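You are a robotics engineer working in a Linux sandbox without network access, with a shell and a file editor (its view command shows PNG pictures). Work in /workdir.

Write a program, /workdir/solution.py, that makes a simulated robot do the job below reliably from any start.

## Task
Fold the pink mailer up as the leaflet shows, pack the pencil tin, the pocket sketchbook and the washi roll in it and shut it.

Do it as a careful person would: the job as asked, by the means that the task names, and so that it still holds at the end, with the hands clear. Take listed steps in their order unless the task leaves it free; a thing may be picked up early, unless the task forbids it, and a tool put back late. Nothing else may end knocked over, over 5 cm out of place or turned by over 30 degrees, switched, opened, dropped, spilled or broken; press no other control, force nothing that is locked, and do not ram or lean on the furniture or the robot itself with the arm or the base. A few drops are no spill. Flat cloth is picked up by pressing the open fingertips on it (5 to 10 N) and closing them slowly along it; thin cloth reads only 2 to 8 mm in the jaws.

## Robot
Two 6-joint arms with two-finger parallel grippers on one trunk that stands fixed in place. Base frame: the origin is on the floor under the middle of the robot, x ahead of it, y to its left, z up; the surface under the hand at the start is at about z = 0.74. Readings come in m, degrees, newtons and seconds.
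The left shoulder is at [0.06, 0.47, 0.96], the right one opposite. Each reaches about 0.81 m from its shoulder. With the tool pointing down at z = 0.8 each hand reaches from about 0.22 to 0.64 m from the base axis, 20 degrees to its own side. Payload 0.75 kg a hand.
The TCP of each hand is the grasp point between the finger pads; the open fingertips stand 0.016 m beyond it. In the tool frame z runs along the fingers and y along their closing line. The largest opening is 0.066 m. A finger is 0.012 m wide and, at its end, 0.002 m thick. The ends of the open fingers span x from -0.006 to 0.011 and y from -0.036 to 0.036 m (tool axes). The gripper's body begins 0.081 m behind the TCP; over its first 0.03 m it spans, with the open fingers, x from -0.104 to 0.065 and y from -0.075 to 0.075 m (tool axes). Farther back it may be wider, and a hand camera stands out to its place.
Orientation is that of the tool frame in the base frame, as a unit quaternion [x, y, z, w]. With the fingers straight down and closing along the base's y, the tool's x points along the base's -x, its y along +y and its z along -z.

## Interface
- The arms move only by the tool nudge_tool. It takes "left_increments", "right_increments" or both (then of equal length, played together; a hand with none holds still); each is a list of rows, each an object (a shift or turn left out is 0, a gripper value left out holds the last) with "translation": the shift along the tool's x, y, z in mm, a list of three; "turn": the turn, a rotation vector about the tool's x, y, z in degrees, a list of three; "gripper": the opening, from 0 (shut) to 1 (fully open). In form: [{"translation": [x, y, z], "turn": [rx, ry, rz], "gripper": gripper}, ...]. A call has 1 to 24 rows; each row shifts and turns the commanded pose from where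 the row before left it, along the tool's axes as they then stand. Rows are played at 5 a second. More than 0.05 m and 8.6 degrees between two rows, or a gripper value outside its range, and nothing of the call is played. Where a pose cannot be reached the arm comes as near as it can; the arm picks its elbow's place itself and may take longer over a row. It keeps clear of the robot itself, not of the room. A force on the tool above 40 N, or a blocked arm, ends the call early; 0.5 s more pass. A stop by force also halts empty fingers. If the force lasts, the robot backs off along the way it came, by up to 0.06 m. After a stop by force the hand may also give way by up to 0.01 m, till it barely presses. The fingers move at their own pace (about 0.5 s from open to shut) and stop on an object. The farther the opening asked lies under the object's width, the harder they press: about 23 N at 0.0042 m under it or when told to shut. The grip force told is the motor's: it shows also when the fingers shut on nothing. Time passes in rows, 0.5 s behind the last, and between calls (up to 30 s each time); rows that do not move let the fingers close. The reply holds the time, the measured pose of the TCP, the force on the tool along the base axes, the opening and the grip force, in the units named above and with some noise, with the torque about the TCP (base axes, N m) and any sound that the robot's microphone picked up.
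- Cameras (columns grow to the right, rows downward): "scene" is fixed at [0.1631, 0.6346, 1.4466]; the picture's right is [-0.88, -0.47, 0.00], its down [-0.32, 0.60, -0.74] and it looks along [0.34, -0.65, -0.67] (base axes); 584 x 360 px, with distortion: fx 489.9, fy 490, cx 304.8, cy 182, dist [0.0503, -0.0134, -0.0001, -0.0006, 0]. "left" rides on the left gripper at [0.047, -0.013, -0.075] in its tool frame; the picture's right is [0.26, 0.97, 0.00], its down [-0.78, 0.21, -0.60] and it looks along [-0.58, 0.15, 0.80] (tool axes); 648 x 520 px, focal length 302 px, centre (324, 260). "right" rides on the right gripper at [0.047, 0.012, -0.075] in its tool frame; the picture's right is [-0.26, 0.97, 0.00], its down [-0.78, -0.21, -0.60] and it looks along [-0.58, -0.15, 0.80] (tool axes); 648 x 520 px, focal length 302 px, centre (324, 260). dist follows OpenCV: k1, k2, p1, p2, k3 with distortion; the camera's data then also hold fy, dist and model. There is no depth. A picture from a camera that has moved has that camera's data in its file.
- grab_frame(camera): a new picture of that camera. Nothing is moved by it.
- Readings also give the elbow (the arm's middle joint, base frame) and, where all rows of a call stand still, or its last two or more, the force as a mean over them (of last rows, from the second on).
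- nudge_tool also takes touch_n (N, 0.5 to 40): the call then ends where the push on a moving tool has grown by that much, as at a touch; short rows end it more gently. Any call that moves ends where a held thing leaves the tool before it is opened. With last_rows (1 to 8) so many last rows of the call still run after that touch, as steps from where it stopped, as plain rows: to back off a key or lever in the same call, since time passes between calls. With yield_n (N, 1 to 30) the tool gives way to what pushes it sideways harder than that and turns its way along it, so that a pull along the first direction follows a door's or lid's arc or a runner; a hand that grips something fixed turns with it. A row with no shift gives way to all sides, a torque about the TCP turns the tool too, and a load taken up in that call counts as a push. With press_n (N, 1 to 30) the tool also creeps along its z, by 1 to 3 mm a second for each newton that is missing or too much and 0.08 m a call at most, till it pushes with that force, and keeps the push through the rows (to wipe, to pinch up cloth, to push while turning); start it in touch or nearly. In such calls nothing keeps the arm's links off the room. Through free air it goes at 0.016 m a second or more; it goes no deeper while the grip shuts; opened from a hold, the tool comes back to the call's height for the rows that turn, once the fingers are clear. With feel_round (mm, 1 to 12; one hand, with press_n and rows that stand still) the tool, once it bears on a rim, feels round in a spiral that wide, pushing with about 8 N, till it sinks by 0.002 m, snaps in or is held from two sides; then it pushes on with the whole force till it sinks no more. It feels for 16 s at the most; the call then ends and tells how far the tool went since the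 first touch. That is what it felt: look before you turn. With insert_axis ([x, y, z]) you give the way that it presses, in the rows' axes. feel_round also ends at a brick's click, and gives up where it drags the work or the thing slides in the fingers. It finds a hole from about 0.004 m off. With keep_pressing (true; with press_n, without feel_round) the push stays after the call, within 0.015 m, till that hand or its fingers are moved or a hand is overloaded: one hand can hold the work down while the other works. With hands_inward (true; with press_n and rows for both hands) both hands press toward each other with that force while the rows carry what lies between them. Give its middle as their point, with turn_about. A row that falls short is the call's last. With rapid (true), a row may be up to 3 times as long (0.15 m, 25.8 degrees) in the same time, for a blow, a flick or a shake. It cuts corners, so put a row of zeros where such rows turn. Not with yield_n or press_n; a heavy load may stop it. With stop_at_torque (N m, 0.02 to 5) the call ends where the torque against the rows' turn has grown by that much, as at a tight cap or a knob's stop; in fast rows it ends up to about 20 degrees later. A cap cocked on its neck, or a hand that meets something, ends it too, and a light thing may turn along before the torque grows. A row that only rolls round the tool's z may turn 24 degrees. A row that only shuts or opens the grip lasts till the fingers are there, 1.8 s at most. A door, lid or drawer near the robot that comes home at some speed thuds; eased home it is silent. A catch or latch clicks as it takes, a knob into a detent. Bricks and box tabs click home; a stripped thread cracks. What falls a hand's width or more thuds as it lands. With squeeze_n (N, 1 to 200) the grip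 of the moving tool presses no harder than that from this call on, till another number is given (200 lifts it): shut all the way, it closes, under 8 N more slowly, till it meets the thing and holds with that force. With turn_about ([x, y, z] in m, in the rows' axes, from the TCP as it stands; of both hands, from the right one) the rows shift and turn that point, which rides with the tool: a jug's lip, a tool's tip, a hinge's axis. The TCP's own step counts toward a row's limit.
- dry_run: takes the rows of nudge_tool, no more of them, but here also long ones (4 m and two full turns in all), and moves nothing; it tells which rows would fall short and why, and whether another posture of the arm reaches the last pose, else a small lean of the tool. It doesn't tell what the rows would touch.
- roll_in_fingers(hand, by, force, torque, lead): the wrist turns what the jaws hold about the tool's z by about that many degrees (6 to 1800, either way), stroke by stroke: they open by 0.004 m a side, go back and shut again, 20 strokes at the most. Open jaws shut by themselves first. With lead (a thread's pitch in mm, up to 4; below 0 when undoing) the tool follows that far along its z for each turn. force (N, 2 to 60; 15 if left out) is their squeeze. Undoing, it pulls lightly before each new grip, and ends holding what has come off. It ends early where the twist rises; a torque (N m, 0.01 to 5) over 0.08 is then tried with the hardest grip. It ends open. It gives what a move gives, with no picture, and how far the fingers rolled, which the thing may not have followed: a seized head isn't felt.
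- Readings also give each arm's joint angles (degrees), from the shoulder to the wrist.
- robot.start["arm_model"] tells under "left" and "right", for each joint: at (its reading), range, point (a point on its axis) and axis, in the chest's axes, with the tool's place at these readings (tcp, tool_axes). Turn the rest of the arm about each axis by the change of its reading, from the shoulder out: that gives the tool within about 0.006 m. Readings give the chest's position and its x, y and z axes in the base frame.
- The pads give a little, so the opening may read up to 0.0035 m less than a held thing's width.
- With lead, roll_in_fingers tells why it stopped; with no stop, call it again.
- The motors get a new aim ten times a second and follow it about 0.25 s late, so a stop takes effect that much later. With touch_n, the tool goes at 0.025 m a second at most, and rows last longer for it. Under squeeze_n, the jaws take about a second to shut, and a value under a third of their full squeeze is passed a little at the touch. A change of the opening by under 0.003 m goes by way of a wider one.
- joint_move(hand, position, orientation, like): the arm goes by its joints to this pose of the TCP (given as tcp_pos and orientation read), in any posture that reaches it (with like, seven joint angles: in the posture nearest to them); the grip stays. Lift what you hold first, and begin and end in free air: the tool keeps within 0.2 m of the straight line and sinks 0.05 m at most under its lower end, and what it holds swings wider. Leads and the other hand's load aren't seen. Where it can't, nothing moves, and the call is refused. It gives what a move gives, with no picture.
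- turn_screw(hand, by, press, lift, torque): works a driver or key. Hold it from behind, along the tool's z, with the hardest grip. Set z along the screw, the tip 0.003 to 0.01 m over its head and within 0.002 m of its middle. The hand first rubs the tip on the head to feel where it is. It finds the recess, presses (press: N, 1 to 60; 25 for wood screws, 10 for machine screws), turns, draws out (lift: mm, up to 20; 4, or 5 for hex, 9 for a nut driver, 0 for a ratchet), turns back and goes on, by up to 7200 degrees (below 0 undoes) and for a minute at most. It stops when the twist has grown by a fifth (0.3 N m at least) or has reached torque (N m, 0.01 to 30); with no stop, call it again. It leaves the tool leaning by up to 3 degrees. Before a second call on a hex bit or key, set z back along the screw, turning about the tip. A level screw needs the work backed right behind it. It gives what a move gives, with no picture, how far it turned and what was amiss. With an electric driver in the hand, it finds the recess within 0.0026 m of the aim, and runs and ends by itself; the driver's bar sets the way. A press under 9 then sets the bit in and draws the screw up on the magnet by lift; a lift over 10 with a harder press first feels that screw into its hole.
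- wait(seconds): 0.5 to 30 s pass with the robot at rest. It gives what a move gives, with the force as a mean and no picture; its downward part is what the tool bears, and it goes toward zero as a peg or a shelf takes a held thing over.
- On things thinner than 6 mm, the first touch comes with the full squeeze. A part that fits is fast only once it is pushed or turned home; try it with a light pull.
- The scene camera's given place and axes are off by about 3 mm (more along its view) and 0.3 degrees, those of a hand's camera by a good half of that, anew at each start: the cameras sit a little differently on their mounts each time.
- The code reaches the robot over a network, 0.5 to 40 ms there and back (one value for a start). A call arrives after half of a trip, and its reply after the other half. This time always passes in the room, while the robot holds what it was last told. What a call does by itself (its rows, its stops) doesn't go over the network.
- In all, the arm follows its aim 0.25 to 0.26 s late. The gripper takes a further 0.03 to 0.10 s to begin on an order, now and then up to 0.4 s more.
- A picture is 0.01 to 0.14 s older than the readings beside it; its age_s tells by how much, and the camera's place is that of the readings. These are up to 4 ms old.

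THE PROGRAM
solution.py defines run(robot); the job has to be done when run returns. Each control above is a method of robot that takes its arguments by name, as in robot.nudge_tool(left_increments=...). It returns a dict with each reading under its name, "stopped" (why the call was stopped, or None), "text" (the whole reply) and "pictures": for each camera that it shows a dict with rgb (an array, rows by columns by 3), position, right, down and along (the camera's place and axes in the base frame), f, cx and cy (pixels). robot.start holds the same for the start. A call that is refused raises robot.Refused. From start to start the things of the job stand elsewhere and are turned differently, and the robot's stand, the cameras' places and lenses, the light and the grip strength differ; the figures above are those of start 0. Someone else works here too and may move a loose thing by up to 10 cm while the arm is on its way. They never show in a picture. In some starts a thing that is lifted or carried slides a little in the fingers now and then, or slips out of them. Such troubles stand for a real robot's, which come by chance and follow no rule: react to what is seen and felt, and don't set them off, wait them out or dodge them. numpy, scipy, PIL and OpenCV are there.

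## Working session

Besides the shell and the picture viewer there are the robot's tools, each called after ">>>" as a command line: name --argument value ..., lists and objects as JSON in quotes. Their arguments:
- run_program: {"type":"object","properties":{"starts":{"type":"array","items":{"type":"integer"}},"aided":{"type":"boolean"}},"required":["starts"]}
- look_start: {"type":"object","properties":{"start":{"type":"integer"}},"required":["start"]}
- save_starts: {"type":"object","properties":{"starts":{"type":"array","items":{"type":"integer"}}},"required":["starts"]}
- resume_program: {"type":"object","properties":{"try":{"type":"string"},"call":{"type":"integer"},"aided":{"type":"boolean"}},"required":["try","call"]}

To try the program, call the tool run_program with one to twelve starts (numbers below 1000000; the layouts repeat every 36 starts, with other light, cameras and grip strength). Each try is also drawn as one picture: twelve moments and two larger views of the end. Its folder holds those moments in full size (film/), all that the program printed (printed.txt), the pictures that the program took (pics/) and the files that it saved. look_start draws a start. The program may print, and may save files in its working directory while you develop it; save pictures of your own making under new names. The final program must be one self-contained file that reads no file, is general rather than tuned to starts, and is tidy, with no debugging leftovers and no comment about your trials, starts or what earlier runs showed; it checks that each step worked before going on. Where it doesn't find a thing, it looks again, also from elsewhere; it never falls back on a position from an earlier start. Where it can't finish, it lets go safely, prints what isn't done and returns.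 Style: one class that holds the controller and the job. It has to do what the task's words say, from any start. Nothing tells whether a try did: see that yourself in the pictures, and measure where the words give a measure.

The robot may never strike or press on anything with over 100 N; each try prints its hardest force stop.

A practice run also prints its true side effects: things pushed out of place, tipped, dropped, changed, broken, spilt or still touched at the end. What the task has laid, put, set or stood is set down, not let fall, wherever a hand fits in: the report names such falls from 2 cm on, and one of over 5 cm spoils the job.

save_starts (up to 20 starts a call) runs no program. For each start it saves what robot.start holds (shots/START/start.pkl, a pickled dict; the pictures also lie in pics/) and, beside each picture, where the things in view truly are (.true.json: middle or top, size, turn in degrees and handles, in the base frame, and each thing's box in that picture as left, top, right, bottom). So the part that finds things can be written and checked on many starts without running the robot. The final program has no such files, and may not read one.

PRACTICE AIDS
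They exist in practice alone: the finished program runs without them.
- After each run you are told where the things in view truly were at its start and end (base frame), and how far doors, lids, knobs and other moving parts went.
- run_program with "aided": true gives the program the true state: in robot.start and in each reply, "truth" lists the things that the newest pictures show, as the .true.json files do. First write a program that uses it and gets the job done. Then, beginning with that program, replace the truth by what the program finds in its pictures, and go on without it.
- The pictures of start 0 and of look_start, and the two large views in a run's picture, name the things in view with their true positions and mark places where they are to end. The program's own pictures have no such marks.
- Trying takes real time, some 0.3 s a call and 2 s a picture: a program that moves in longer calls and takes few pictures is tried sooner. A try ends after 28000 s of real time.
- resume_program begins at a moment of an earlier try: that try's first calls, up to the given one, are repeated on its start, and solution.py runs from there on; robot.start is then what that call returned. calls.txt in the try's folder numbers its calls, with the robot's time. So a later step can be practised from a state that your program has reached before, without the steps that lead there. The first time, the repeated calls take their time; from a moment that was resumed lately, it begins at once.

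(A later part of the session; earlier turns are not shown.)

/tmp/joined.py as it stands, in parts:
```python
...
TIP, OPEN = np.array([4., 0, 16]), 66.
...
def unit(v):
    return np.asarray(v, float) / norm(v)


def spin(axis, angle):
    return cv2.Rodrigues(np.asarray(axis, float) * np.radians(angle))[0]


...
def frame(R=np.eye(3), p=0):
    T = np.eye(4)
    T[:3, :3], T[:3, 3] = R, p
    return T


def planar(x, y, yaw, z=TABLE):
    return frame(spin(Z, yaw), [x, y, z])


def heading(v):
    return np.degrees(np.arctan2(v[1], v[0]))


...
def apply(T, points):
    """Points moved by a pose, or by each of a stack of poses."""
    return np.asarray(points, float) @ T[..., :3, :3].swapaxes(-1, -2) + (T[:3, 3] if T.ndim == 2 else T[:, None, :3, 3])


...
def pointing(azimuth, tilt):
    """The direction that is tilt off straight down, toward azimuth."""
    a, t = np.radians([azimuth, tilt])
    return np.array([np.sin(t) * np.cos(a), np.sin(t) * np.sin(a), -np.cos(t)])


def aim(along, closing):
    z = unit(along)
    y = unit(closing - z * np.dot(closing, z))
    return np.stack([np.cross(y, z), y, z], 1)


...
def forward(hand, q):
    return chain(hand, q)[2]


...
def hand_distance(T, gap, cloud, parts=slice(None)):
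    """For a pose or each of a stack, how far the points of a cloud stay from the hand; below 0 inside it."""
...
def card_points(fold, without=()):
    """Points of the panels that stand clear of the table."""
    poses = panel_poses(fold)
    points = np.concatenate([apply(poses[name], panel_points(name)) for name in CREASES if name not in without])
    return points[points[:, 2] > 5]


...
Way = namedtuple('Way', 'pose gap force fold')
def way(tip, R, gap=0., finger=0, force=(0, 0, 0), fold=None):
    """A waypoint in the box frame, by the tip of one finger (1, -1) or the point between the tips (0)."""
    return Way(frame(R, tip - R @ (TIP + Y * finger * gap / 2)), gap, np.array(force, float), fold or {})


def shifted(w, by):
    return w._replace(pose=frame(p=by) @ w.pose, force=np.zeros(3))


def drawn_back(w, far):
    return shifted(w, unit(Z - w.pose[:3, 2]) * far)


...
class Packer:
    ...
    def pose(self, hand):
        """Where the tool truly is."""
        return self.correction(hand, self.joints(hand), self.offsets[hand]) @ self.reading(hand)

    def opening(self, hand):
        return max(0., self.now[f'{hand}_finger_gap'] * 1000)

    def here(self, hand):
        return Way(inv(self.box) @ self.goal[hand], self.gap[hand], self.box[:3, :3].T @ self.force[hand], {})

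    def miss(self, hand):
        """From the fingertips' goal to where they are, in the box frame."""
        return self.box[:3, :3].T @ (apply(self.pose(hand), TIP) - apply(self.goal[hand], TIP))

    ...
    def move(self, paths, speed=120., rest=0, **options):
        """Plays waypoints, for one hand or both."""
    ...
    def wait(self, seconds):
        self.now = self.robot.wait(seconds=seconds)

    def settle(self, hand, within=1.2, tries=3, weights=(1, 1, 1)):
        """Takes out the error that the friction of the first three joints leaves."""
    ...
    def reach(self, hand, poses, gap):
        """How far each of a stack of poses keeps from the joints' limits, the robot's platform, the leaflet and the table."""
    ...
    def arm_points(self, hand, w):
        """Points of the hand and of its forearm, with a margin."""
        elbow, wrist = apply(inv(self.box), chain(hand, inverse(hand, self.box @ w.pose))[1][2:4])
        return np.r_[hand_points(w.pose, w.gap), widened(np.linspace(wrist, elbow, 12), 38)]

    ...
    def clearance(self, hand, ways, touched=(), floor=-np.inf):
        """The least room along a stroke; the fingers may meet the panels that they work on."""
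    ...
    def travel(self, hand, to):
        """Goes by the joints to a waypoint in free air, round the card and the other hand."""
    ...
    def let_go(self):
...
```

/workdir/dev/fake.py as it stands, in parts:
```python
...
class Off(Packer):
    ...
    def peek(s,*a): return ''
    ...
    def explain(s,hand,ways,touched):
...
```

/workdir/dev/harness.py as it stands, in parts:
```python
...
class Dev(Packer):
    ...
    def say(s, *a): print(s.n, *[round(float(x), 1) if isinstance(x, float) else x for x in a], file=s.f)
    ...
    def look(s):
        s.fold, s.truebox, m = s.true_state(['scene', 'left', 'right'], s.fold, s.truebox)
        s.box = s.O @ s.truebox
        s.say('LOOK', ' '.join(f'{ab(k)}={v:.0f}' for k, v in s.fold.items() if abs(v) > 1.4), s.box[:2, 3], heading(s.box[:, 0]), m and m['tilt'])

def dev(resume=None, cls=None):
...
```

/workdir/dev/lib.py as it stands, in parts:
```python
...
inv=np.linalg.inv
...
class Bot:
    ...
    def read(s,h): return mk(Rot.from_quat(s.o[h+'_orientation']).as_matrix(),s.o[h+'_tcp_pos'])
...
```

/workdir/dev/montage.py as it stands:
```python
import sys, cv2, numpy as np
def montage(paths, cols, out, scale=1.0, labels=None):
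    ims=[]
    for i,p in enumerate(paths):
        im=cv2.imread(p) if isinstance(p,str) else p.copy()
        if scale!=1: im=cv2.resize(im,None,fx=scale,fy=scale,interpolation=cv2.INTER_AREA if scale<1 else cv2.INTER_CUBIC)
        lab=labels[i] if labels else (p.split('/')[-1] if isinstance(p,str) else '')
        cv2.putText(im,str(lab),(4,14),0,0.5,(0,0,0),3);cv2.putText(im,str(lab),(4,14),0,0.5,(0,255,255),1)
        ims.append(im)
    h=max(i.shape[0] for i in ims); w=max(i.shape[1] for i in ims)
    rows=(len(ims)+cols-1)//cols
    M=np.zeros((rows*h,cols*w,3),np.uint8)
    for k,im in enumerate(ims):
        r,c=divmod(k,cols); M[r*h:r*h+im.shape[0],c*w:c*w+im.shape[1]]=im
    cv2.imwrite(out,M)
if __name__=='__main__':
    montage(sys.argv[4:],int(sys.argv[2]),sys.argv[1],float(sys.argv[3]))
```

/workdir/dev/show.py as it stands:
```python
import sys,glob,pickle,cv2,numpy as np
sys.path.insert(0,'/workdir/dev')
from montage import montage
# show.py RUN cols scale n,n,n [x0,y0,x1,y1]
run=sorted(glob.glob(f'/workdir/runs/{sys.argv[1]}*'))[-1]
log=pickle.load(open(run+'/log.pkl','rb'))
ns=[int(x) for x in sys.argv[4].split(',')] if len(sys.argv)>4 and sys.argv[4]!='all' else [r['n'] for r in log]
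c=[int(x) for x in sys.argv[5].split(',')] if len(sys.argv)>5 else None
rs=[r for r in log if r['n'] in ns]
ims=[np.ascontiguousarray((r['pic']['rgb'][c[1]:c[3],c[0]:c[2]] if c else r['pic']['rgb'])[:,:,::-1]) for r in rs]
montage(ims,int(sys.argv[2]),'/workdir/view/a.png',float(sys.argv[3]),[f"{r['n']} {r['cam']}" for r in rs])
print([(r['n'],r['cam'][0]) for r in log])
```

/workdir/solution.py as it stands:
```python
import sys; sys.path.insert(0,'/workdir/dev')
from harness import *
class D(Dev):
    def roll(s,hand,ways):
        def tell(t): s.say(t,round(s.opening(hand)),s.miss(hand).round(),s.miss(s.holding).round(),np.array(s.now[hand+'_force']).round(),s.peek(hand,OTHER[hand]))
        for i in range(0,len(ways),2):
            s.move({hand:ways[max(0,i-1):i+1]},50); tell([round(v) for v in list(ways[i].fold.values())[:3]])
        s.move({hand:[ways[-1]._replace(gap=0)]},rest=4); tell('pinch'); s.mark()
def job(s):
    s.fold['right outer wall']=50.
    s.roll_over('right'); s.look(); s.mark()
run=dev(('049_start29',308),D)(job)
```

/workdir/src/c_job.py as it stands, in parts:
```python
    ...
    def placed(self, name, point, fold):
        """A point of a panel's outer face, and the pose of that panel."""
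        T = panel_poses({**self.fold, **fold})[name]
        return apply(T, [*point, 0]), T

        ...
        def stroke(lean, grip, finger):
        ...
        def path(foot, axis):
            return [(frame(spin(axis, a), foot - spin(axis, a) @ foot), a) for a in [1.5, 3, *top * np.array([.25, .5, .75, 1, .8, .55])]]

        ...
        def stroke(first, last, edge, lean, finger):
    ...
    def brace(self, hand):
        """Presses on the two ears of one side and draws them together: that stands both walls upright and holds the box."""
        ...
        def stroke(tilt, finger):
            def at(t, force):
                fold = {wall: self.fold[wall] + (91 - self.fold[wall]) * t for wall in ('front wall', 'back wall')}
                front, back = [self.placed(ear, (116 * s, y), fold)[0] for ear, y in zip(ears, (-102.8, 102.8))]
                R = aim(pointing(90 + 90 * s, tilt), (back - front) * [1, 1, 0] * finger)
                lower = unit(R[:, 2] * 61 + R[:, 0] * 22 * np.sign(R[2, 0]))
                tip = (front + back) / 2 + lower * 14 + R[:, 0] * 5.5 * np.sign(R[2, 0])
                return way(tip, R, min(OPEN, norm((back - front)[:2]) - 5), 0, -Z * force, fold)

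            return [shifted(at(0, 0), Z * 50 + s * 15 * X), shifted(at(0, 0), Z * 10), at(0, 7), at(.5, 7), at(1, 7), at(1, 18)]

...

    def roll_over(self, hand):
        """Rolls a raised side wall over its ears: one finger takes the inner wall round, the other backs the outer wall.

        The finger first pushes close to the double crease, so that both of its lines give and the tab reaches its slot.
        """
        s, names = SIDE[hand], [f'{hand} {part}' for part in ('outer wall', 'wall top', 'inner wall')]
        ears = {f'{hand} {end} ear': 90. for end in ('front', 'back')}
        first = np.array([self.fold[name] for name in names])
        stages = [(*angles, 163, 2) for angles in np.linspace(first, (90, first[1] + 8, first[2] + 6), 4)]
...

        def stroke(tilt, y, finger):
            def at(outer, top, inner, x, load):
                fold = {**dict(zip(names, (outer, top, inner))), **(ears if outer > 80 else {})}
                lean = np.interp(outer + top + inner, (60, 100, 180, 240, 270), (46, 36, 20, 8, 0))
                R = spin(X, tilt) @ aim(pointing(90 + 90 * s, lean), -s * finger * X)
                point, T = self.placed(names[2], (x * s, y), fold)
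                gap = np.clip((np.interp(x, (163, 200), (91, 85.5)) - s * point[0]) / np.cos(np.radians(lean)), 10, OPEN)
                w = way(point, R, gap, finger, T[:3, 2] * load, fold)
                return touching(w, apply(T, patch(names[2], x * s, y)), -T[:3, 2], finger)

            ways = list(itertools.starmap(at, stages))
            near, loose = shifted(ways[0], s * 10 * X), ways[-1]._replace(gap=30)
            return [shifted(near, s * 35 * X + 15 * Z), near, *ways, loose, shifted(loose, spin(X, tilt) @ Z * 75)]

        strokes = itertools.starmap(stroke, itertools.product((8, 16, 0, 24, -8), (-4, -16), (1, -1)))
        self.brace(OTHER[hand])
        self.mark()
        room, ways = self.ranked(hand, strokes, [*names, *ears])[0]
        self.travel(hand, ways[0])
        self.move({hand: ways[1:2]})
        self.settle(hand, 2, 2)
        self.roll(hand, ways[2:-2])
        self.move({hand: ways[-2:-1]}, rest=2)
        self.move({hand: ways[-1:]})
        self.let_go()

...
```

```bash
cd /workdir && python - <<'E'
s=open('src/c_job.py').read()
s=s.replace("R = aim(pointing(90 + 90 * s, tilt), (back - front) * [1, 1, 0] * finger)","R = aim(pointing(heading(back - front) + 90 * s, tilt), (back - front) * finger)")
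s=s.replace("at(0, 7), at(.5, 7), at(1, 7), at(1, 18)]","at(0, 9), at(.5, 9), at(1, 9), at(1, 18)._replace(gap=18)]")
s=s.replace("itertools.product((8, 16, 0, 24, -8), (-4, -16), (1, -1))","itertools.product((16, 24, 8, 32), (-4, -16, -26), (1, -1))")
open('src/c_job.py','w').write(s)
E
cat > dev/t23.py <<'E'
from fake import *
class O(Off):
    def mark(s): pass
    def roll(s,hand,ways): s.explain(hand,ways,[k for w in ways for k in w.fold])
    def ranked(s,hand,strokes,touched=(),enough=10.):
        strokes=list(strokes); r=super().ranked(hand,strokes,touched,enough)
        s.explain(hand,r[0][1] if r else max(strokes,key=lambda k:s.clearance(hand,k,touched)),touched); return r
for bx,by in ((393,-54),):
  for h,k in (('right','ROW'),('left','LOW')):
    s=O(planar(bx,by,-89),FW=75,BW=70,L=6,LIW=11,RIW=14,RLW=18,LFE=76,RFE=76,LBE=66,RBE=74,**{k:50})
    try: s.roll_over(h)
    except Exception as e: print(repr(e))
E
cd dev && python t23.py 2>&1 | cut -c1-260
```

```text
    27:reach4 19:BLLW 15:BLLW 13:BLLW 10:FLLW 13:BLLW [ 88.   7. -47.] [ 87.  15. -47.] [-0.5 -0.  -0.9]
brace 9.6 [np.float64(65.34571423995473), np.float64(46.90439322806437), np.float64(29.868207397951082), 18] [-0.5 -0.  -0.9] (0.1s)
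66.0 [0. 0. 0.]  (0.0s)
46.9 [0. 0. 0.]  (0.0s)
29.9 [0. 0. 0.]  (0.0s)
18.0 [0. 0. 0.]  (0.0s)
    25:reach4 23:reach4 22:reach4 13:reach4 4:reach4 -3:reach4 -9:reach4 -6:reach4 1:reach4 2:reach4 -3:BTF -4:BTF -4:FFW -6:FFW -6:FFW -6:FFW -5:FFW -5:FFW 20:BTF [-71.  29. -65.] [  0.  41. -91.] [ 0.  -0.9 -0.4]
IndexError('list index out of range')
    22:FRLW 11:BRIW 6:BRIW 3:FRLW -3:FRLW -1:reach1 [-88.   2. -47.] [-88.   3. -47.] [-0.5 -0.   0.9]
brace -2.7 [np.float64(63.313761844154854), np.float64(44.70019021522784), np.float64(27.48230829566313), 18] [-0.5 -0.   0.9] (0.0s)
66.0 [0. 0. 0.]  (0.0s)
44.7 [0. 0. 0.]  (0.0s)
27.5 [0. 0. 0.]  (0.0s)
18.0 [0. 0. 0.]  (0.0s)
    16:reach4 14:reach4 13:reach4 2:reach4 -7:reach4 -9:reach4 -2:reach4 6:reach4 10:BTF 4:BTF -3:BTF -4:BTF -4:FFW -6:FFW -6:FFW -6:FFW -5:FFW -5:FFW 20:BTF [ 72.  28. -64.] [  0.  41. -91.] [ 0.  -0.9 -0.4]
IndexError('list index out of range')
```

```bash
cd /workdir && python - <<'E'
s=open('src/c_job.py').read()
s=s.replace("        def stroke(tilt, y, finger):\n            def at(outer","        def stroke(early, tilt, y, finger):\n            def at(outer")
s=s.replace("R = spin(X, tilt) @ aim(pointing(90 + 90 * s, lean), -s * finger * X)","R = spin(X, np.interp(lean, (20, 36), (tilt, early))) @ aim(pointing(90 + 90 * s, lean), -s * finger * X)")
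s=s.replace("itertools.product((16, 24, 8, 32), (-4, -16, -26), (1, -1))","itertools.product((8, 0, 16), (16, 22, 10), (0, 8, -8), (1, -1))")
open('src/c_job.py','w').write(s)
E
cat >> dev/t23.py <<'E'
class P(O):
    def ranked(s,hand,strokes,touched=(),enough=10.):
        strokes=list(strokes)
        if len(strokes)>8:
            for k in strokes[:12]: s.explain(hand,k,touched)
        return Off.ranked(s,hand,strokes,touched,enough)
s=P(planar(bx,by,-89),FW=75,BW=70,L=6,LIW=11,RIW=14,RLW=18,LFE=76,RFE=76,LBE=66,RBE=74,ROW=50)
s.roll_over('right')
E
cd dev && python t23.py 2>&1 | cut -c1-230 | grep -v -e '0. 0. 0' -e brace | sed 's/reach/r/g'
```

```text
    27:r4 19:BLLW 15:BLLW 13:BLLW 10:FLLW 13:BLLW [ 88.   7. -47.] [ 87.  15. -47.] [-0.5 -0.  -0.9]
    30:r4 26:r4 26:r4 13:FRLW 5:FRLW 7:FRLW 5:r4 0:r4 3:r4 4:r4 -2:BTF -8:BTF -10:BTF -11:BTF -13:BTF -14:BTF -16:BTF -16:BTF 6:BTF [-71.  10. -70.] [  0.  37. -93.] [ 0.  -1.  -0.1]
IndexError('list index out of range')
    22:FRLW 11:BRIW 6:BRIW 3:FRLW -3:FRLW -1:r1 [-88.   2. -47.] [-88.   3. -47.] [-0.5 -0.   0.9]
    20:r4 18:r4 17:r4 13:r4 12:r4 10:r4 8:r4 10:r4 10:BTF 4:BTF -2:BTF -8:BTF -10:BTF -11:BTF -13:BTF -14:BTF -16:BTF -16:BTF 6:BTF [ 72.  10. -69.] [  0.  37. -93.] [ 0.  -1.  -0.1]
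IndexError('list index out of range')
    30:r4 26:r4 26:r4 13:FRLW 5:FRLW 6:FRLW 7:FRLW 7:r4 9:BRLW 4:BTF -3:BTF -8:BTF -13:BL -15:BL -17:BL -19:BL -21:BL -21:BL -2:BTF [-71.  10. -70.] [  0.  28. -96.] [ 0.  -1.  -0.1]
    29:r4 26:r4 25:r4 15:FRLW 11:FRLW 5:r5 -9:r5 6:r4 0:BL -6:BRLW -10:BRLW -8:BRLW -6:BRLW -6:BRLW -5:BRLW -4:BRLW -4:BRLW -4:BRLW 15:BTF [-71.  10. -70.] [  0.  28. -96.] [0.  1.  0.1]
    30:r4 27:r4 26:r4 9:FRLW -2:FRLW 1:FRLW 1:FRLW 3:FRLW 5:FRLW 3:BRLW -2:BTF -9:BL -14:BL -15:BL -17:BL -19:BL -21:BL -21:BL -3:BTF [-71.  10. -70.] [  0.  28. -96.] [ 0.  -1.  -0.1]
    30:r4 26:r4 26:r4 11:FRLW 3:FRLW 4:FRLW -9:r5 6:BRLW -1:BL -8:BRLW -16:BRLW -12:BRLW -11:BRLW -10:BRLW -9:BRLW -9:BRLW -8:BRLW -8:BRLW 8:BTF [-71.  10. -70.] [  0.  28. -96.] [0.  1.  0.1]
    29:r4 26:r4 25:r4 17:FRLW 13:FRLW 12:FRLW 8:r4 6:r4 9:r4 4:BTF -2:BTF -8:BTF -11:BL -15:BL -17:BL -19:BL -21:BL -21:BL -0:BTF [-71.  10. -70.] [  0.  28. -96.] [ 0.  -1.  -0.1]
    29:r4 26:r4 25:r4 20:r4 16:r4 6:r5 -9:r5 5:r4 5:BRLW -3:BRLW -4:BRLW -1:BRLW -0:BRLW 1:BRLW 1:BRLW 2:FFW 1:FFW 1:FFW 22:BTF [-71.  10. -70.] [  0.  28. -96.] [0.  1.  0.1]
    30:r4 26:r4 26:r4 13:FRLW 5:FRLW 7:FRLW 5:r4 0:r4 3:r4 4:r4 -2:BTF -8:BTF -10:BTF -11:BTF -13:BTF -14:BTF -16:BTF -16:BTF 6:BTF [-71.  10. -70.] [  0.  37. -93.] [ 0.  -1.  -0.1]
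    29:r4 26:r4 25:r4 15:FRLW 11:FRLW 7:r5 -8:r5 -1:r4 3:r4 1:BRLW -4:BRLW -1:BRLW 1:BRLW 2:BRLW 3:FFW 1:FFW 0:FFW 0:FFW 27:r4 [-71.  10. -70.] [  0.  37. -93.] [0.  1.  0.1]
    30:r4 27:r4 26:r4 9:FRLW -2:FRLW 2:FRLW 2:FRLW 1:r4 4:r4 4:BTF -3:BTF -9:BTF -11:BTF -12:BL -15:BL -17:BL -18:BL -18:BL 3:BTF [-71.  10. -70.] [  0.  37. -93.] [ 0.  -1.  -0.1]
    30:r4 26:r4 26:r4 11:FRLW 3:FRLW 5:FRLW -8:r5 -0:r4 1:BL -2:BRLW -9:BRLW -8:BRLW -5:BRLW -5:BRLW -4:BRLW -3:BRLW -2:BRLW -2:BRLW 21:BTF [-71.  10. -70.] [  0.  37. -93.] [0.  1.  0.1]
    29:r4 26:r4 25:r4 17:FRLW 13:FRLW 11:r4 4:r4 -1:r4 3:r4 4:BTF -2:BTF -8:BTF -10:BTF -11:BTF -13:BTF -15:BTF -16:BTF -16:BTF 9:BTF [-71.  10. -70.] [  0.  37. -93.] [ 0.  -1.  -0.1]
    29:r4 26:r4 25:r4 20:r4 16:r4 8:r5 -8:r5 -2:r4 2:r4 3:r4 2:BRLW 4:BRLW 5:FFW 0:FFW -3:FFW -5:FFW -6:FFW -6:FFW 23:FFW [-71.  10. -70.] [  0.  37. -93.] [0.  1.  0.1]
Traceback (most recent call last):
  File "/workdir/dev/t23.py", line 20, in <module>
    s.roll_over('right')
    ~~~~~~~~~~~^^^^^^^^^
  File "/tmp/joined.py", line 801, in roll_over
    room, ways = self.ranked(hand, strokes, [*names, *ears])[0]
                 ~~~~~~~~~~~~~~~~~~~~~~~~~~~~~~~~~~~~~~~~~~~^^^
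IndexError: list index out of range
```

```bash
cd /workdir && python - <<'E'
s=open('src/c_job.py').read()
s=s.replace('''    def roll_over(self, hand):''','''    def open_lid(self, hand, to):
        """Bends the lid back, out of the hands' way."""
        def stroke(azimuth, tilt, roll):
            def at(a):
                point, T = self.placed('tuck flap', (35 * SIDE[hand], 232), {'lid': a})
                return way(point + T[:3, 2] * 6, aim(pointing(90 + azimuth * SIDE[hand], tilt), spin(Z, roll) @ X), fold={'lid': a})

            ways = list(map(at, np.linspace(self.fold['lid'], to, 6)))
            return [shifted(ways[0], -35 * Y), *ways, *ways[-2:1:-1], shifted(ways[2], 25 * (Z - Y))]

        rated = self.ranked(hand, itertools.starmap(stroke, itertools.product((15, 0, 30), (36, 45, 28), range(0, 360, 45))), ['tuck flap'])
        if not rated:
            raise Halt('the lid is out of reach')
        ways = rated[0][1]
        self.travel(hand, ways[0])
        self.move({hand: ways[1:7]}, 80)
        self.wait(4)
        self.say('lid', self.miss(hand), self.peek(hand, OTHER[hand]))
        self.move({hand: ways[7:]})
        self.fold['lid'] = to * .45

    def roll_over(self, hand):''')
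s=s.replace("        self.brace(OTHER[hand])\n        self.mark()\n","")
s=s.replace("itertools.product((8, 0, 16), (16, 22, 10), (0, 8, -8), (1, -1))","itertools.product((8, 0), (8, 16, 0), (0, -8, 8), (1, -1))")
open('src/c_job.py','w').write(s)
E
python - <<'E'
s=open('/workdir/dev/t23.py').read()
s=s[:s.index('class P')].replace("try: s.roll_over(h)","try: s.brace(OTHER[h]); s.open_lid(h,-60); s.roll_over(h)")
open('/workdir/dev/t23.py','w').write(s)
E
cd dev && python t23.py 2>&1 | cut -c1-230 | grep -v -e '0. 0. 0' -e brace | sed 's/reach/r/g'
```

```text
    27:r4 19:BLLW 15:BLLW 13:BLLW 10:FLLW 13:BLLW [ 88.   7. -47.] [ 87.  15. -47.] [-0.5 -0.  -0.9]
    27:r4 18:FL 17:FL 15:FL 14:FL 14:FL 14:FL 14:FL 14:FL 15:FL 29:r4 [-15.  57. -81.] [-15.  57. -81.] [0.  0.8 0.6]
    29:r4 26:r4 25:r4 20:r4 16:r4 12:r4 8:r4 6:r4 9:r4 10:r4 10:r4 10:r4 12:r4 9:BRLW 8:FFW 7:FFW 6:FFW 6:FFW 29:FFW [-71.  10. -70.] [  0.  28. -96.] [ 0.  -1.  -0.1]
    25:r4 20:r4 16:r4 12:r4 8:r4 6:r4 9:r4 10:r4 10:r4 10:r4 12:r4 9:BRLW 8:FFW 7:FFW 6:FFW [-65.  11. -75.] [ -5.  28. -96.] [ 0.  -1.  -0.1]
    22:FRLW 11:BRIW 6:BRIW 3:FRLW -3:FRLW -1:r1 [-88.   2. -47.] [-88.   3. -47.] [-0.5 -0.   0.9]
    35:BBW 17:FL 15:FL 14:FL 14:FL 14:FL 13:FL 14:FL 14:FL 14:FL 33:r1 [ 18.  68. -71.] [ 18.  68. -71.] [-0.   0.7  0.7]
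    20:r4 17:r4 16:r4 12:r4 11:r4 10:r4 11:r4 14:r4 20:r4 21:r4 20:BTF 16:BTF 13:BL 10:FFW 8:FFW 7:FFW 6:FFW 6:FFW 29:FFW [ 72.  10. -69.] [  0.  28. -96.] [ 0.  -1.  -0.1]
    16:r4 12:r4 11:r4 10:r4 11:r4 14:r4 20:r4 21:r4 20:BTF 16:BTF 13:BL 10:FFW 8:FFW 7:FFW 6:FFW [ 66.  10. -74.] [  5.  28. -96.] [ 0.  -1.  -0.1]
```

```bash
cd /workdir && sed -i "s/    s.roll_over('right'); s.look(); s.mark()/    s.brace('left'); s.mark(); s.open_lid('right',-60); s.look(); s.mark(); s.roll_over('right'); s.look(); s.mark()/" solution.py
```

```text
(no output)
```

>>> resume_program --try "049_start29" --call 308 --aided true

```text
start 29: the program ran to its end; ended at 654 s after 65 calls; force stops 0; side effects: none; picture: runs/059_start29/film.png
truly, at the start (base frame, m): pink mailer middle [0.366, -0.065, 0.741], turned -102.0 degrees; pencil tin middle [0.52, 0.273, 0.754], turned -90.0 degrees; pink mailer inside top [0.37, -0.066, 0.743], turned -102.0 degrees; pocket sketchbook middle [0.367, 0.285, 0.754], turned -11.0 degrees; washi roll middle [0.445, 0.279, 0.754], turned -95.0 degrees; pink mailer front wall middle [0.286, -0.048, 0.741], turned to 0.0 degrees (shut 90.0, open 0.0); pink mailer back wall middle [0.448, -0.083, 0.741], turned to -0.0 degrees (shut 90.0, open 0.0); pink mailer right outer wall middle [0.342, -0.178, 0.741], turned to -0.0 degrees (shut 90.0, open 0.0); pink mailer right front ear middle [0.265, -0.148, 0.741], turned to -0.0 degrees (shut 90.0, open 0.0); order board middle [0.445, 0.279, 0.745], turned -95.0 degrees; pink mailer left front ear middle [0.308, 0.052, 0.741], turned to -0.0 degrees (shut 90.0, open 0.0); pink mailer left outer wall middle [0.39, 0.047, 0.741], turned to -0.0 degrees (shut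 90.0, open 0.0); pink mailer right back ear middle [0.425, -0.182, 0.741], turned to 0.0 degrees (shut 90.0, open 0.0); pink mailer right wall top middle [0.335, -0.212, 0.741], turned to -0.0 degrees (shut 90.0, open 0.0); pink mailer left back ear middle [0.468, 0.018, 0.741], turned to 0.0 degrees (shut 90.0, open 0.0); pink mailer left wall top middle [0.398, 0.081, 0.741], turned to -0.0 degrees (shut 90.0, open 0.0)
truly, at the end (base frame, m): pink mailer middle [0.405, -0.058, 0.741], turned -86.0 degrees; pink mailer inside top [0.409, -0.058, 0.743], turned -86.0 degrees; pink mailer right inner wall middle [0.412, -0.153, 0.81], turned to 61.6 degrees (shut 90.0, open 0.0); pink mailer right front ear middle [0.379, -0.143, 0.773], turned to 82.0 degrees (shut 90.0, open 0.0); pink mailer right wall top middle [0.414, -0.181, 0.794], turned to 43.6 degrees (shut 90.0, open 0.0); pink mailer right outer wall middle [0.413, -0.161, 0.766], turned to 50.7 degrees (shut 90.0, open 0.0); pink mailer right back ear middle [0.448, -0.141, 0.776], turned to 76.1 degrees (shut 90.0, open 0.0); pink mailer left back ear middle [0.438, 0.037, 0.775], turned to 56.7 degrees (shut 90.0, open 0.0); pink mailer left front ear middle [0.366, 0.027, 0.773], turned to 70.4 degrees (shut 90.0, open 0.0); pink mailer front wall middle [0.351, -0.062, 0.773], turned to 84.8 degrees (shut 90.0, open 0.0); pink mailer left lid wing middle [0.5, 0.044, 0.837], turned to 0.0 degrees (shut 90.0, open 0.0); pink mailer left wall top middle [0.395, 0.091, 0.742], turned to 0.6 degrees (shut 90.0, open 0.0); pink mailer left outer wall middle [0.397, 0.057, 0.742], turned to 0.6 degrees (shut 90.0, open 0.0); pink mailer left inner wall middle [0.392, 0.124, 0.749], turned to 11.3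 degrees (shut 90.0, open 0.0); pink mailer right lid wing middle [0.51, -0.145, 0.841], turned to 13.0 degrees (shut 90.0, open 0.0); pink mailer back wall middle [0.464, -0.054, 0.772], turned to 77.2 degrees (shut 90.0, open 0.0)
truly, parts that move: pink mailer front wall turns from 90 (shut) to 0 (open) degrees: 0 at the start, 0 to 84.9 on the way, 84.8 at the end; pink mailer back wall turns from 90 (shut) to 0 (open) degrees: -0 at the start, -0 to 92.7 on the way, 77.2 at the end; pink mailer right outer wall turns from 90 (shut) to 0 (open) degrees: -0 at the start, -0 to 90.5 on the way, 50.7 at the end; pink mailer right front ear turns from 90 (shut) to 0 (open) degrees: -0 at the start, -0 to 90.3 on the way, 82 at the end; pink mailer left front ear turns from 90 (shut) to 0 (open) degrees: -0 at the start, -0 to 79 on the way, 70.4 at the end; pink mailer left outer wall turns from 90 (shut) to 0 (open) degrees: -0 at the start, -0 to 4.5 on the way, 0.6 at the end; pink mailer right back ear turns from 90 (shut) to 0 (open) degrees: 0 at the start, 0 to 90.2 on the way, 76.1 at the end; pink mailer right wall top turns from 90 (shut) to 0 (open) degrees: -0 at the start, -0 to 81.2 on the way, 43.6 at the end
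```

```bash
cd /workdir && ./o | grep -v -e force -e tool
```

```text
308 brace 9.9 [(65.25146698667865), (46.93266418572943), (30.010593490002535), 18] [-0.5 -0. -0.9]
308 travel left 25 14 33
314 63.1 [-0.6 3.9 -1.4] FW=78 BW=67 | 0 0 0.0 t0
317 46.0 [ 0.1 2.9 -0.6] FW=78 BW=77 LBE=68 | 0 0 0.0 t0
320 28.7 [1.4 2.4 0.9] FW=79 BW=88 LFE=79 LBE=68 | 1 1 -0.3 t0
323 16.3 [-0.4 2.5 -3.4] FW=84 BW=93 LBE=68 | 1 1 -0.3 t1
323 MARK 20s
323 travel right 16 14 31
330 lid [-0.9 0.4 -0.4] FW=84 L=-62 LOW=2 RFE=78 RBE=87 | 1 2 -0.1 t2
334 LOOK FW=84 BW=92 L=-35 LFE=76 LBE=66 LOW=2 LIW=11 RFE=74 RBE=87 RLW=18 ROW=50 RIW=16 [396.5 -53.6] -88.8 2
334 MARK 64s
334 travel right 14 14 29
342 [50, 1, 16] 10 [-5. -2. 1.] [-3. 3. -4.] [-4. -1. 2.] LBE=64 RFE=81 | -0 0 -0.0 t2
345 [77, 7, 20] 10 [-2. -1. 1.] [-3. 3. -4.] [ 0. -1. -3.] LBE=64 RFE=88 RBE=89 ROW=79 | -0 0 -0.0 t2
348 [90, 30, 25] 20 [ 5. 1. -1.] [-3. 3. -4.] [ 2. -6. 4.] LFE=73 LBE=63 RFE=90 RBE=90 RLW=14 ROW=90 RWT=25 RIW=23 | -0 1 1.0 t1
351 [90, 80, 30] 24 [8. 2. 6.] [-4. 3. -4.] [-15. -14. 27.] LFE=72 LBE=61 LOW=0 RFE=90 RBE=90 RLW=13 ROW=90 RWT=64 | -0 1 1.0 t0
354 [90, 87, 32] 43 [ 2. 3. -1.] [-6. 8. -4.] [-0. 0. 2.] LFE=74 LOW=0 RFE=90 RBE=90 RLW=13 ROW=90 RWT=78 RIW=51 | -6 11 3.9 t0
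357 [90, 90, 46] 44 [ 4. 1. -2.] [-6. 8. -4.] [-3. -1. 2.] LFE=74 LOW=0 RFE=90 RBE=90 ROW=90 RWT=80 RIW=66 | -6 11 3.9 t0
360 [90, 90, 70] 27 [ 2. 2. -0.] [-6. 8. -4.] [-2. -1. 3.] LFE=74 LOW=1 RFE=89 RBE=90 ROW=90 RWT=81 RIW=86 | -6 11 3.9 t0
363 [90, 90, 90] 15 [-5. 2. 3.] [-6. 7. -4.] [ -8. -14. 13.] LFE=72 LBE=64 LOW=1 RFE=90 RBE=90 ROW=90 RWT=68 RIW=113 | -5 11 3.9 t0
366 pinch 9 [-2. 3. 2.] [-6. 8. -4.] [-4. -2. 7.] LFE=71 LBE=62 LOW=1 RFE=90 RBE=90 ROW=90 RWT=68 RIW=112 | -4 11 4.1 t0
366 MARK 117s
373 LOOK FW=85 BW=92 L=-35 LFE=70 LBE=57 LIW=11 RFE=82 RBE=76 RLW=13 ROW=51 RWT=44 RIW=62 [406.2 -52.6] -85.6 0
373 MARK 127s
373 MARK end 127s
```

```bash
cd /workdir && cat > solution.py <<'E'
import sys; sys.path.insert(0,'/workdir/dev')
from harness import *
def job(s):
    hand='right'
    def tell(t): s.say(t,round(s.opening(hand),1),s.now[hand+'_grasp_force'],s.miss(hand).round(),np.array(s.now[hand+'_force']).round(),s.peek(hand))
    s.goal[hand]=s.pose(hand); w=s.here(hand); s.say(apply(w.pose,TIP))
    for g in (7,10,13):
        s.move({hand:[w._replace(gap=g)]},30,rest=3); tell(f'gap {g}')
    for sq,f in ((9,16),(13,22),(18,28)):
        s.move({hand:[shifted(w,Z*8)._replace(gap=17)]},30,rest=2,squeeze_n=sq)
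        s.move({hand:[shifted(w,Z*8)._replace(gap=0)]},30,rest=6); tell('regrip')
        s.move({hand:[w._replace(force=-Z*f,gap=0)]},15,rest=3); tell(f'drag {sq} {f}')
run=dev(('059_start29',366))(job)
E
```

```text
(no output)
```

>>> resume_program --try "059_start29" --call 366 --aided true

```text
start 29: the program ran to its end; ended at 670 s after 21 calls; force stops 0; side effects: parcel right side is still touched; parcel right inner is still touched; parcel front is still touched; parcel left front ear is still touched; parcel left back ear is still touched; picture: runs/060_start29/film.png
truly, at the start (base frame, m): pink mailer middle [0.366, -0.065, 0.741], turned -102.0 degrees; pencil tin middle [0.52, 0.273, 0.754], turned -90.0 degrees; pink mailer inside top [0.37, -0.066, 0.743], turned -102.0 degrees; pocket sketchbook middle [0.367, 0.285, 0.754], turned -11.0 degrees; washi roll middle [0.445, 0.279, 0.754], turned -95.0 degrees; pink mailer front wall middle [0.286, -0.048, 0.741], turned to 0.0 degrees (shut 90.0, open 0.0); pink mailer back wall middle [0.448, -0.083, 0.741], turned to -0.0 degrees (shut 90.0, open 0.0); pink mailer right outer wall middle [0.342, -0.178, 0.741], turned to -0.0 degrees (shut 90.0, open 0.0); pink mailer right front ear middle [0.265, -0.148, 0.741], turned to -0.0 degrees (shut 90.0, open 0.0); order board middle [0.445, 0.279, 0.745], turned -95.0 degrees; pink mailer left front ear middle [0.308, 0.052, 0.741], turned to -0.0 degrees (shut 90.0, open 0.0); pink mailer left outer wall middle [0.39, 0.047, 0.741], turned to -0.0 degrees (shut 90.0, open 0.0); pink mailer right back ear middle [0.425, -0.182, 0.741], turned to 0.0 degrees (shut 90.0, open 0.0); pink mailer right wall top middle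 [0.335, -0.212, 0.741], turned to -0.0 degrees (shut 90.0, open 0.0); pink mailer left back ear middle [0.468, 0.018, 0.741], turned to 0.0 degrees (shut 90.0, open 0.0); pink mailer left wall top middle [0.398, 0.081, 0.741], turned to -0.0 degrees (shut 90.0, open 0.0)
truly, at the end (base frame, m): pink mailer middle [0.408, -0.057, 0.741], turned -84.0 degrees; pencil tin middle [0.52, 0.273, 0.754], turned -90.0 degrees; pink mailer inside top [0.412, -0.057, 0.743], turned -84.0 degrees; washi roll middle [0.445, 0.279, 0.754], turned -95.0 degrees; pink mailer right front ear middle [0.385, -0.14, 0.773], turned to 89.6 degrees (shut 90.0, open 0.0); pink mailer right outer wall middle [0.416, -0.14, 0.773], turned to 90.1 degrees (shut 90.0, open 0.0); pink mailer right inner wall middle [0.416, -0.134, 0.776], turned to 111.8 degrees (shut 90.0, open 0.0); pink mailer right wall top middle [0.416, -0.137, 0.806], turned to 68.2 degrees (shut 90.0, open 0.0); pink mailer left back ear middle [0.431, 0.038, 0.771], turned to 56.1 degrees (shut 90.0, open 0.0); pink mailer right back ear middle [0.444, -0.134, 0.771], turned to 89.6 degrees (shut 90.0, open 0.0); pink mailer left front ear middle [0.367, 0.028, 0.773], turned to 66.3 degrees (shut 90.0, open 0.0); pink mailer left outer wall middle [0.397, 0.057, 0.742], turned to 0.9 degrees (shut 90.0, open 0.0); pink mailer left wall top middle [0.393, 0.092, 0.743], turned to 0.6 degrees (shut 90.0, open 0.0); pink mailer left lid wing middle [0.475, 0.045, 0.846], turned to 0.0 degrees (shut 90.0, open 0.0); pink mailer front wall middle [0.355, -0.062, 0.773], turned to 86.4 degrees (shut 90.0, open 0.0); pink mailer left inner wall middle [0.39, 0.125, 0.749], turned to 11.3 degrees (shut 90.0, open 0.0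)
truly, parts that move: pink mailer front wall turns from 90 (shut) to 0 (open) degrees: 0 at the start, 0 to 86.4 on the way, 86.4 at the end; pink mailer back wall turns from 90 (shut) to 0 (open) degrees: -0 at the start, -0 to 92.7 on the way, 91.4 at the end; pink mailer right outer wall turns from 90 (shut) to 0 (open) degrees: -0 at the start, -0 to 90.5 on the way, 90.1 at the end; pink mailer right front ear turns from 90 (shut) to 0 (open) degrees: -0 at the start, -0 to 90.3 on the way, 89.6 at the end; pink mailer left front ear turns from 90 (shut) to 0 (open) degrees: -0 at the start, -0 to 79 on the way, 66.3 at the end; pink mailer left outer wall turns from 90 (shut) to 0 (open) degrees: -0 at the start, -0 to 3.4 on the way, 0.9 at the end; pink mailer right back ear turns from 90 (shut) to 0 (open) degrees: 0 at the start, 0 to 90.2 on the way, 89.6 at the end; pink mailer right wall top turns from 90 (shut) to 0 (open) degrees: -0 at the start, -0 to 81.2 on the way, 68.2 at the end
```

```bash
cd /workdir && ./o | grep -v -e force -e tool | sed 's/LFE.*RBE=9[01]//'
```

```text
366 [78. 3. 20.4]
368 gap 7 9.0 22.4 [-0. 0. 0.] [-5. -5. 4.]  ROW=90 RWT=68 RIW=112 | -4 11 4.1 t0
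370 gap 10 9.0 22.6 [-0. 0. 0.] [-5. -5. 4.]  ROW=90 RWT=68 RIW=112 | -4 11 4.1 t0
372 gap 13 12.6 0.4 [-1. -1. 0.] [-1. -1. 1.]  ROW=90 RWT=68 RIW=109 | -4 11 4.1 t1
375 regrip 8.6 20.3 [-0. 1. 0.] [-0. 0. -0.]  ROW=90 RWT=68 RIW=112 | -3 12 4.4 t2
377 drag 9 16 8.5 19.3 [1. 1. 1.] [-2. -2. 23.]  ROW=90 RWT=68 RIW=112 | -3 12 4.4 t0
380 regrip 9.0 12.9 [-0. -1. 2.] [-0. -1. 1.] FW=85  ROW=90 RWT=67 RIW=113 | -3 12 4.7 t2
382 drag 13 22 8.9 13.5 [ 2. -2. -8.] [ 4. 4. 17.] FW=86  ROW=90 RWT=68 RIW=112 | -3 12 4.7 t0
385 regrip 9.1 18.3 [ 1. 0. -0.] [2. 2. 1.] FW=86  ROW=90 RWT=67 RIW=113 | -2 13 4.8 t3
387 drag 18 28 9.0 18.6 [ 3. -1. -7.] [ 4. 5. 22.] FW=86  ROW=90 RWT=68 RIW=112 | -2 13 4.5 t0
387 MARK end 52s
```

```bash
cd /workdir && python dev/show.py 059 2 1.0 359,360,365,366 >/dev/null
```

```text
(no output)
```

View /workdir/view/a.png

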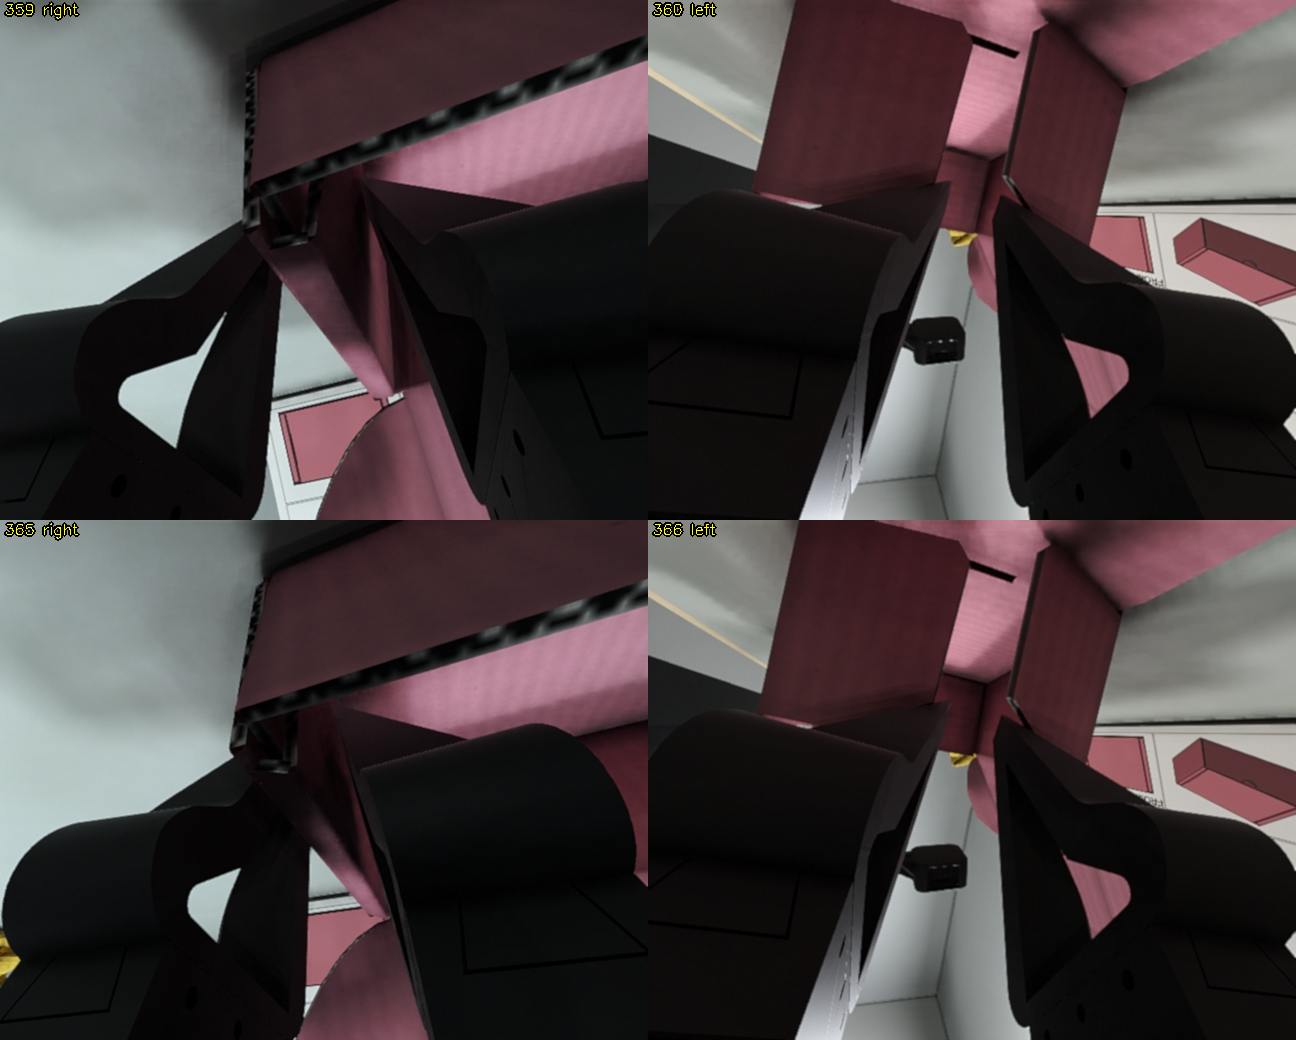

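```bash
cd /workdir && python - <<'E'
import pickle,cv2,numpy as np,glob
def pic(run,n): return [r for r in pickle.load(open(glob.glob(f'runs/{run}*')[0]+'/log.pkl','rb')) if r['n']==n][0]['pic']['rgb'][:,:,::-1]
a=pic('056',291)[130:230,125:225]; b=pic('059',360)[0:100,300:400]; c=pic('057',369)[40:140,170:270]
g=lambda x:cv2.resize((255*(x/255.)**.6).astype(np.uint8),None,fx=4,fy=4,interpolation=cv2.INTER_CUBIC)
cv2.imwrite('view/a.png',np.hstack([g(a),g(b),g(c)]))
E
```

```text
(no output)
```

View /workdir/view/a.png

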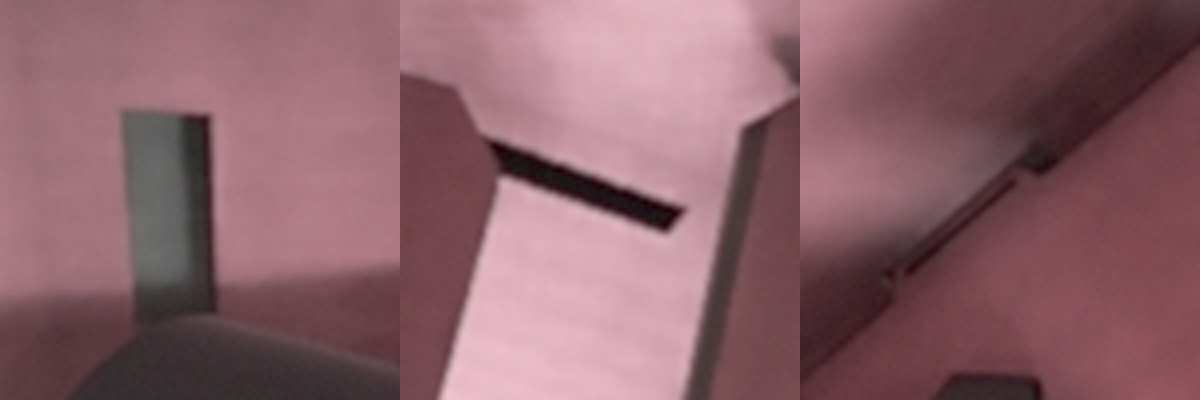

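```bash
cd /workdir && cat > dev/t24.py <<'E'
from harness import *
import glob
r=[r for r in pickle.load(open(glob.glob('/workdir/runs/056*')[0]+'/log.pkl','rb')) if r['n']==291][0]
st=r['state']; p=r['pic']; print({k:v for k,v in p.items() if k!='rgb'}); print(st['mount']['left'].round(3))
q=np.delete(np.array(r['now']['left_joint angles']),2)
C=frame(np.array([p['right'],p['down'],p['along']]).T,np.array(p['position'])*1000)
C=inv(st['box'])@forward('left',q+st['offsets']['left'])@inv(forward('left',q))@C@st['mount']['left']
for u,v in ((122,111),(212,114),(135,315),(216,308)):
    d=C[:3,:3]@[(125+u/4-.5-p['cx'])/p['f'],(130+v/4-.5-p['cy'])/p['f'],1]
    print(C[:3,3]+d*(3-C[2,3])/d[2])
E
cd dev; python t24.py; sed -n 1,200p lib.py | grep -n -A22 'def view' | head -60
```

```text
{'position': array([0.4, 0. , 0.8]), 'right': array([ 0.3, -0.8,  0.5]), 'down': array([-0.8,  0.1,  0.6]), 'along': array([-0.5, -0.6, -0.6]), 'f': 302.5, 'cx': 324.0, 'cy': 260.0, 'age_s': 0.038}
[[ 1.  -0.   0.   0.5]
 [ 0.   1.  -0.   1.2]
 [-0.   0.   1.  -0.3]
 [ 0.   0.   0.   1. ]]
[-78.5  10.5   3. ]
[-74.   10.6   3. ]
[-78.6  -2.2   3. ]
[-74.1  -1.9   3. ]
70:    def view(s,h):
71-        p=s.pic(h);T,i=MD.fit_flat(p,s.campose(h,p),s.M)
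72-        if i['n']>50 and i['n']>.8*i['ok']:
73-            C=inv(i['H'])*.25+np.diag(np.r_[[.0002]*3,[.0005]*3]**2)
74-            s.views.append(dict(h=h,q=s.q(h),p={k:v for k,v in p.items() if k!='rgb'},T=T,M=s.M.copy(),W=np.linalg.cholesky(inv(C)).T))
75-        s.say('view',h,i['n'],i['ok'],i['rms'])
76-        s.solve()
77-    def solve(s):
78-        sig=np.r_[np.tile(np.r_[1.2,.3,.3,2,2,2,[1.2,1.2,2],[.17]*3],2),2,2,1.]
79-        def un(x): return {h:(x[k*12:k*12+6],mk(ex(rad(x[k*12+9:k*12+12])),x[k*12+6:k*12+9]/1000)) for k,h in enumerate(HANDS)},s.M0@pose2(x[24]/1000,x[25]/1000,x[26],0)
80-        def f(x):
81-            A,M=un(x);out=[x/sig]
82-            for v in s.views:
83-                T=v['M']@inv(M)@s.campose(v['h'],v['p'],v['q'],*A[v['h']])
84-                out.append(v['W']@np.r_[v['T'][:3,3]-T[:3,3],rv(v['T'][:3,:3]@T[:3,:3].T)])
85-            return np.concatenate(out)
86-        x=np.zeros(27)
87-        for k in range(3):
88-            r=f(x);J=np.array([(f(x+1e-4*e)-r)/1e-4 for e in np.eye(27)]).T;x=x-np.linalg.lstsq(J,r,rcond=None)[0]
89-        A,s.M=un(x);s.x=x;s.chi=(f(x)**2).sum()
90-        for h in HANDS: s.dq[h],s.mount[h]=A[h]
91-    def calibrate(s):
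92-        tr={t['name']:t for t in s.r.start['truth']}
```

```bash
cd /workdir && cat > solution.py <<'E'
import sys; sys.path.insert(0,'/workdir/dev')
from harness import *
def job(s):
    hand='right'
    def tell(t,h='right'): s.say(t,round(s.opening(hand),1),s.now[hand+'_grasp_force'],s.miss(h).round(),np.array(s.now[h+'_force']).round(),s.peek(hand,'left'))
    s.let_go(); s.look()
    s.goal[hand]=s.pose(hand); w=s.here(hand); s.say(apply(w.pose,TIP))
    s.move({hand:[shifted(w,Z*8)._replace(gap=20)]},30,rest=2,squeeze_n=13); tell('open')
    s.move({hand:[shifted(w,Z*8)._replace(gap=0)]},30,rest=6); tell('regrip')
    s.move({hand:[w._replace(force=-Z*22,gap=0)]},15,rest=3); tell('drag')
    w=way(apply(w.pose,TIP)+[0,-4,14],spin(X,8)@w.pose[:3,:3],14)
    s.move({hand:[s.here(hand)._replace(gap=14,force=0*Z),w]},30,rest=2); s.look(); s.mark()
    turns=[aim(pointing(az,t),spin(Z,az)@Y*f) for t,az,f in itertools.product((56,50,62),(0,-15,-30),(1,-1))]
    poses=np.array([way(np.array([78,y,69])+unit(R[:,2]*61+R[:,0]*22*np.sign(R[2,0]))*12+R[:,0]*5.5*np.sign(R[2,0]),R).pose for y in (20,28,35) for R in turns])
    room=np.minimum(s.reach('left',poses,0),s.reach('left',poses@frame(p=-50*Z),0))
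    cloud=np.r_[s.arm_points('right',s.here('right')),card_points(s.fold,('right wall top','right inner wall','right outer wall','right back ear'))]
    room=np.minimum(room,hand_distance(poses,0,cloud)); i=room.argmax(); h=Way(poses[i],0.,np.zeros(3),{})
    s.say('room',room[i],apply(h.pose,TIP),h.pose[:3,2]*100,h.pose[:3,0]*100)
    s.travel('left',drawn_back(h,60)); s.move({'left':[shifted(h,Z*10)]}); s.settle('left',1.5,3,(1,1,0)); tell('over','left'); s.mark()
    for f in (6,14):
        s.move({'left':[shifted(h,-Z*2)._replace(force=-Z*f)]},20,rest=2); tell(f,'left')
    s.move({hand:[w._replace(gap=0)]},30,rest=8,squeeze_n=7); tell('shut','left')
    s.move({'left':[shifted(h,-Z*2)._replace(force=-Z*24)]},20,rest=2); tell(24,'left')
    s.move({hand:[w._replace(gap=14)]},30,rest=3); tell('open','left')
    s.mark()
run=dev(('060_start29',387))(job)
E
```

```text
(no output)
```

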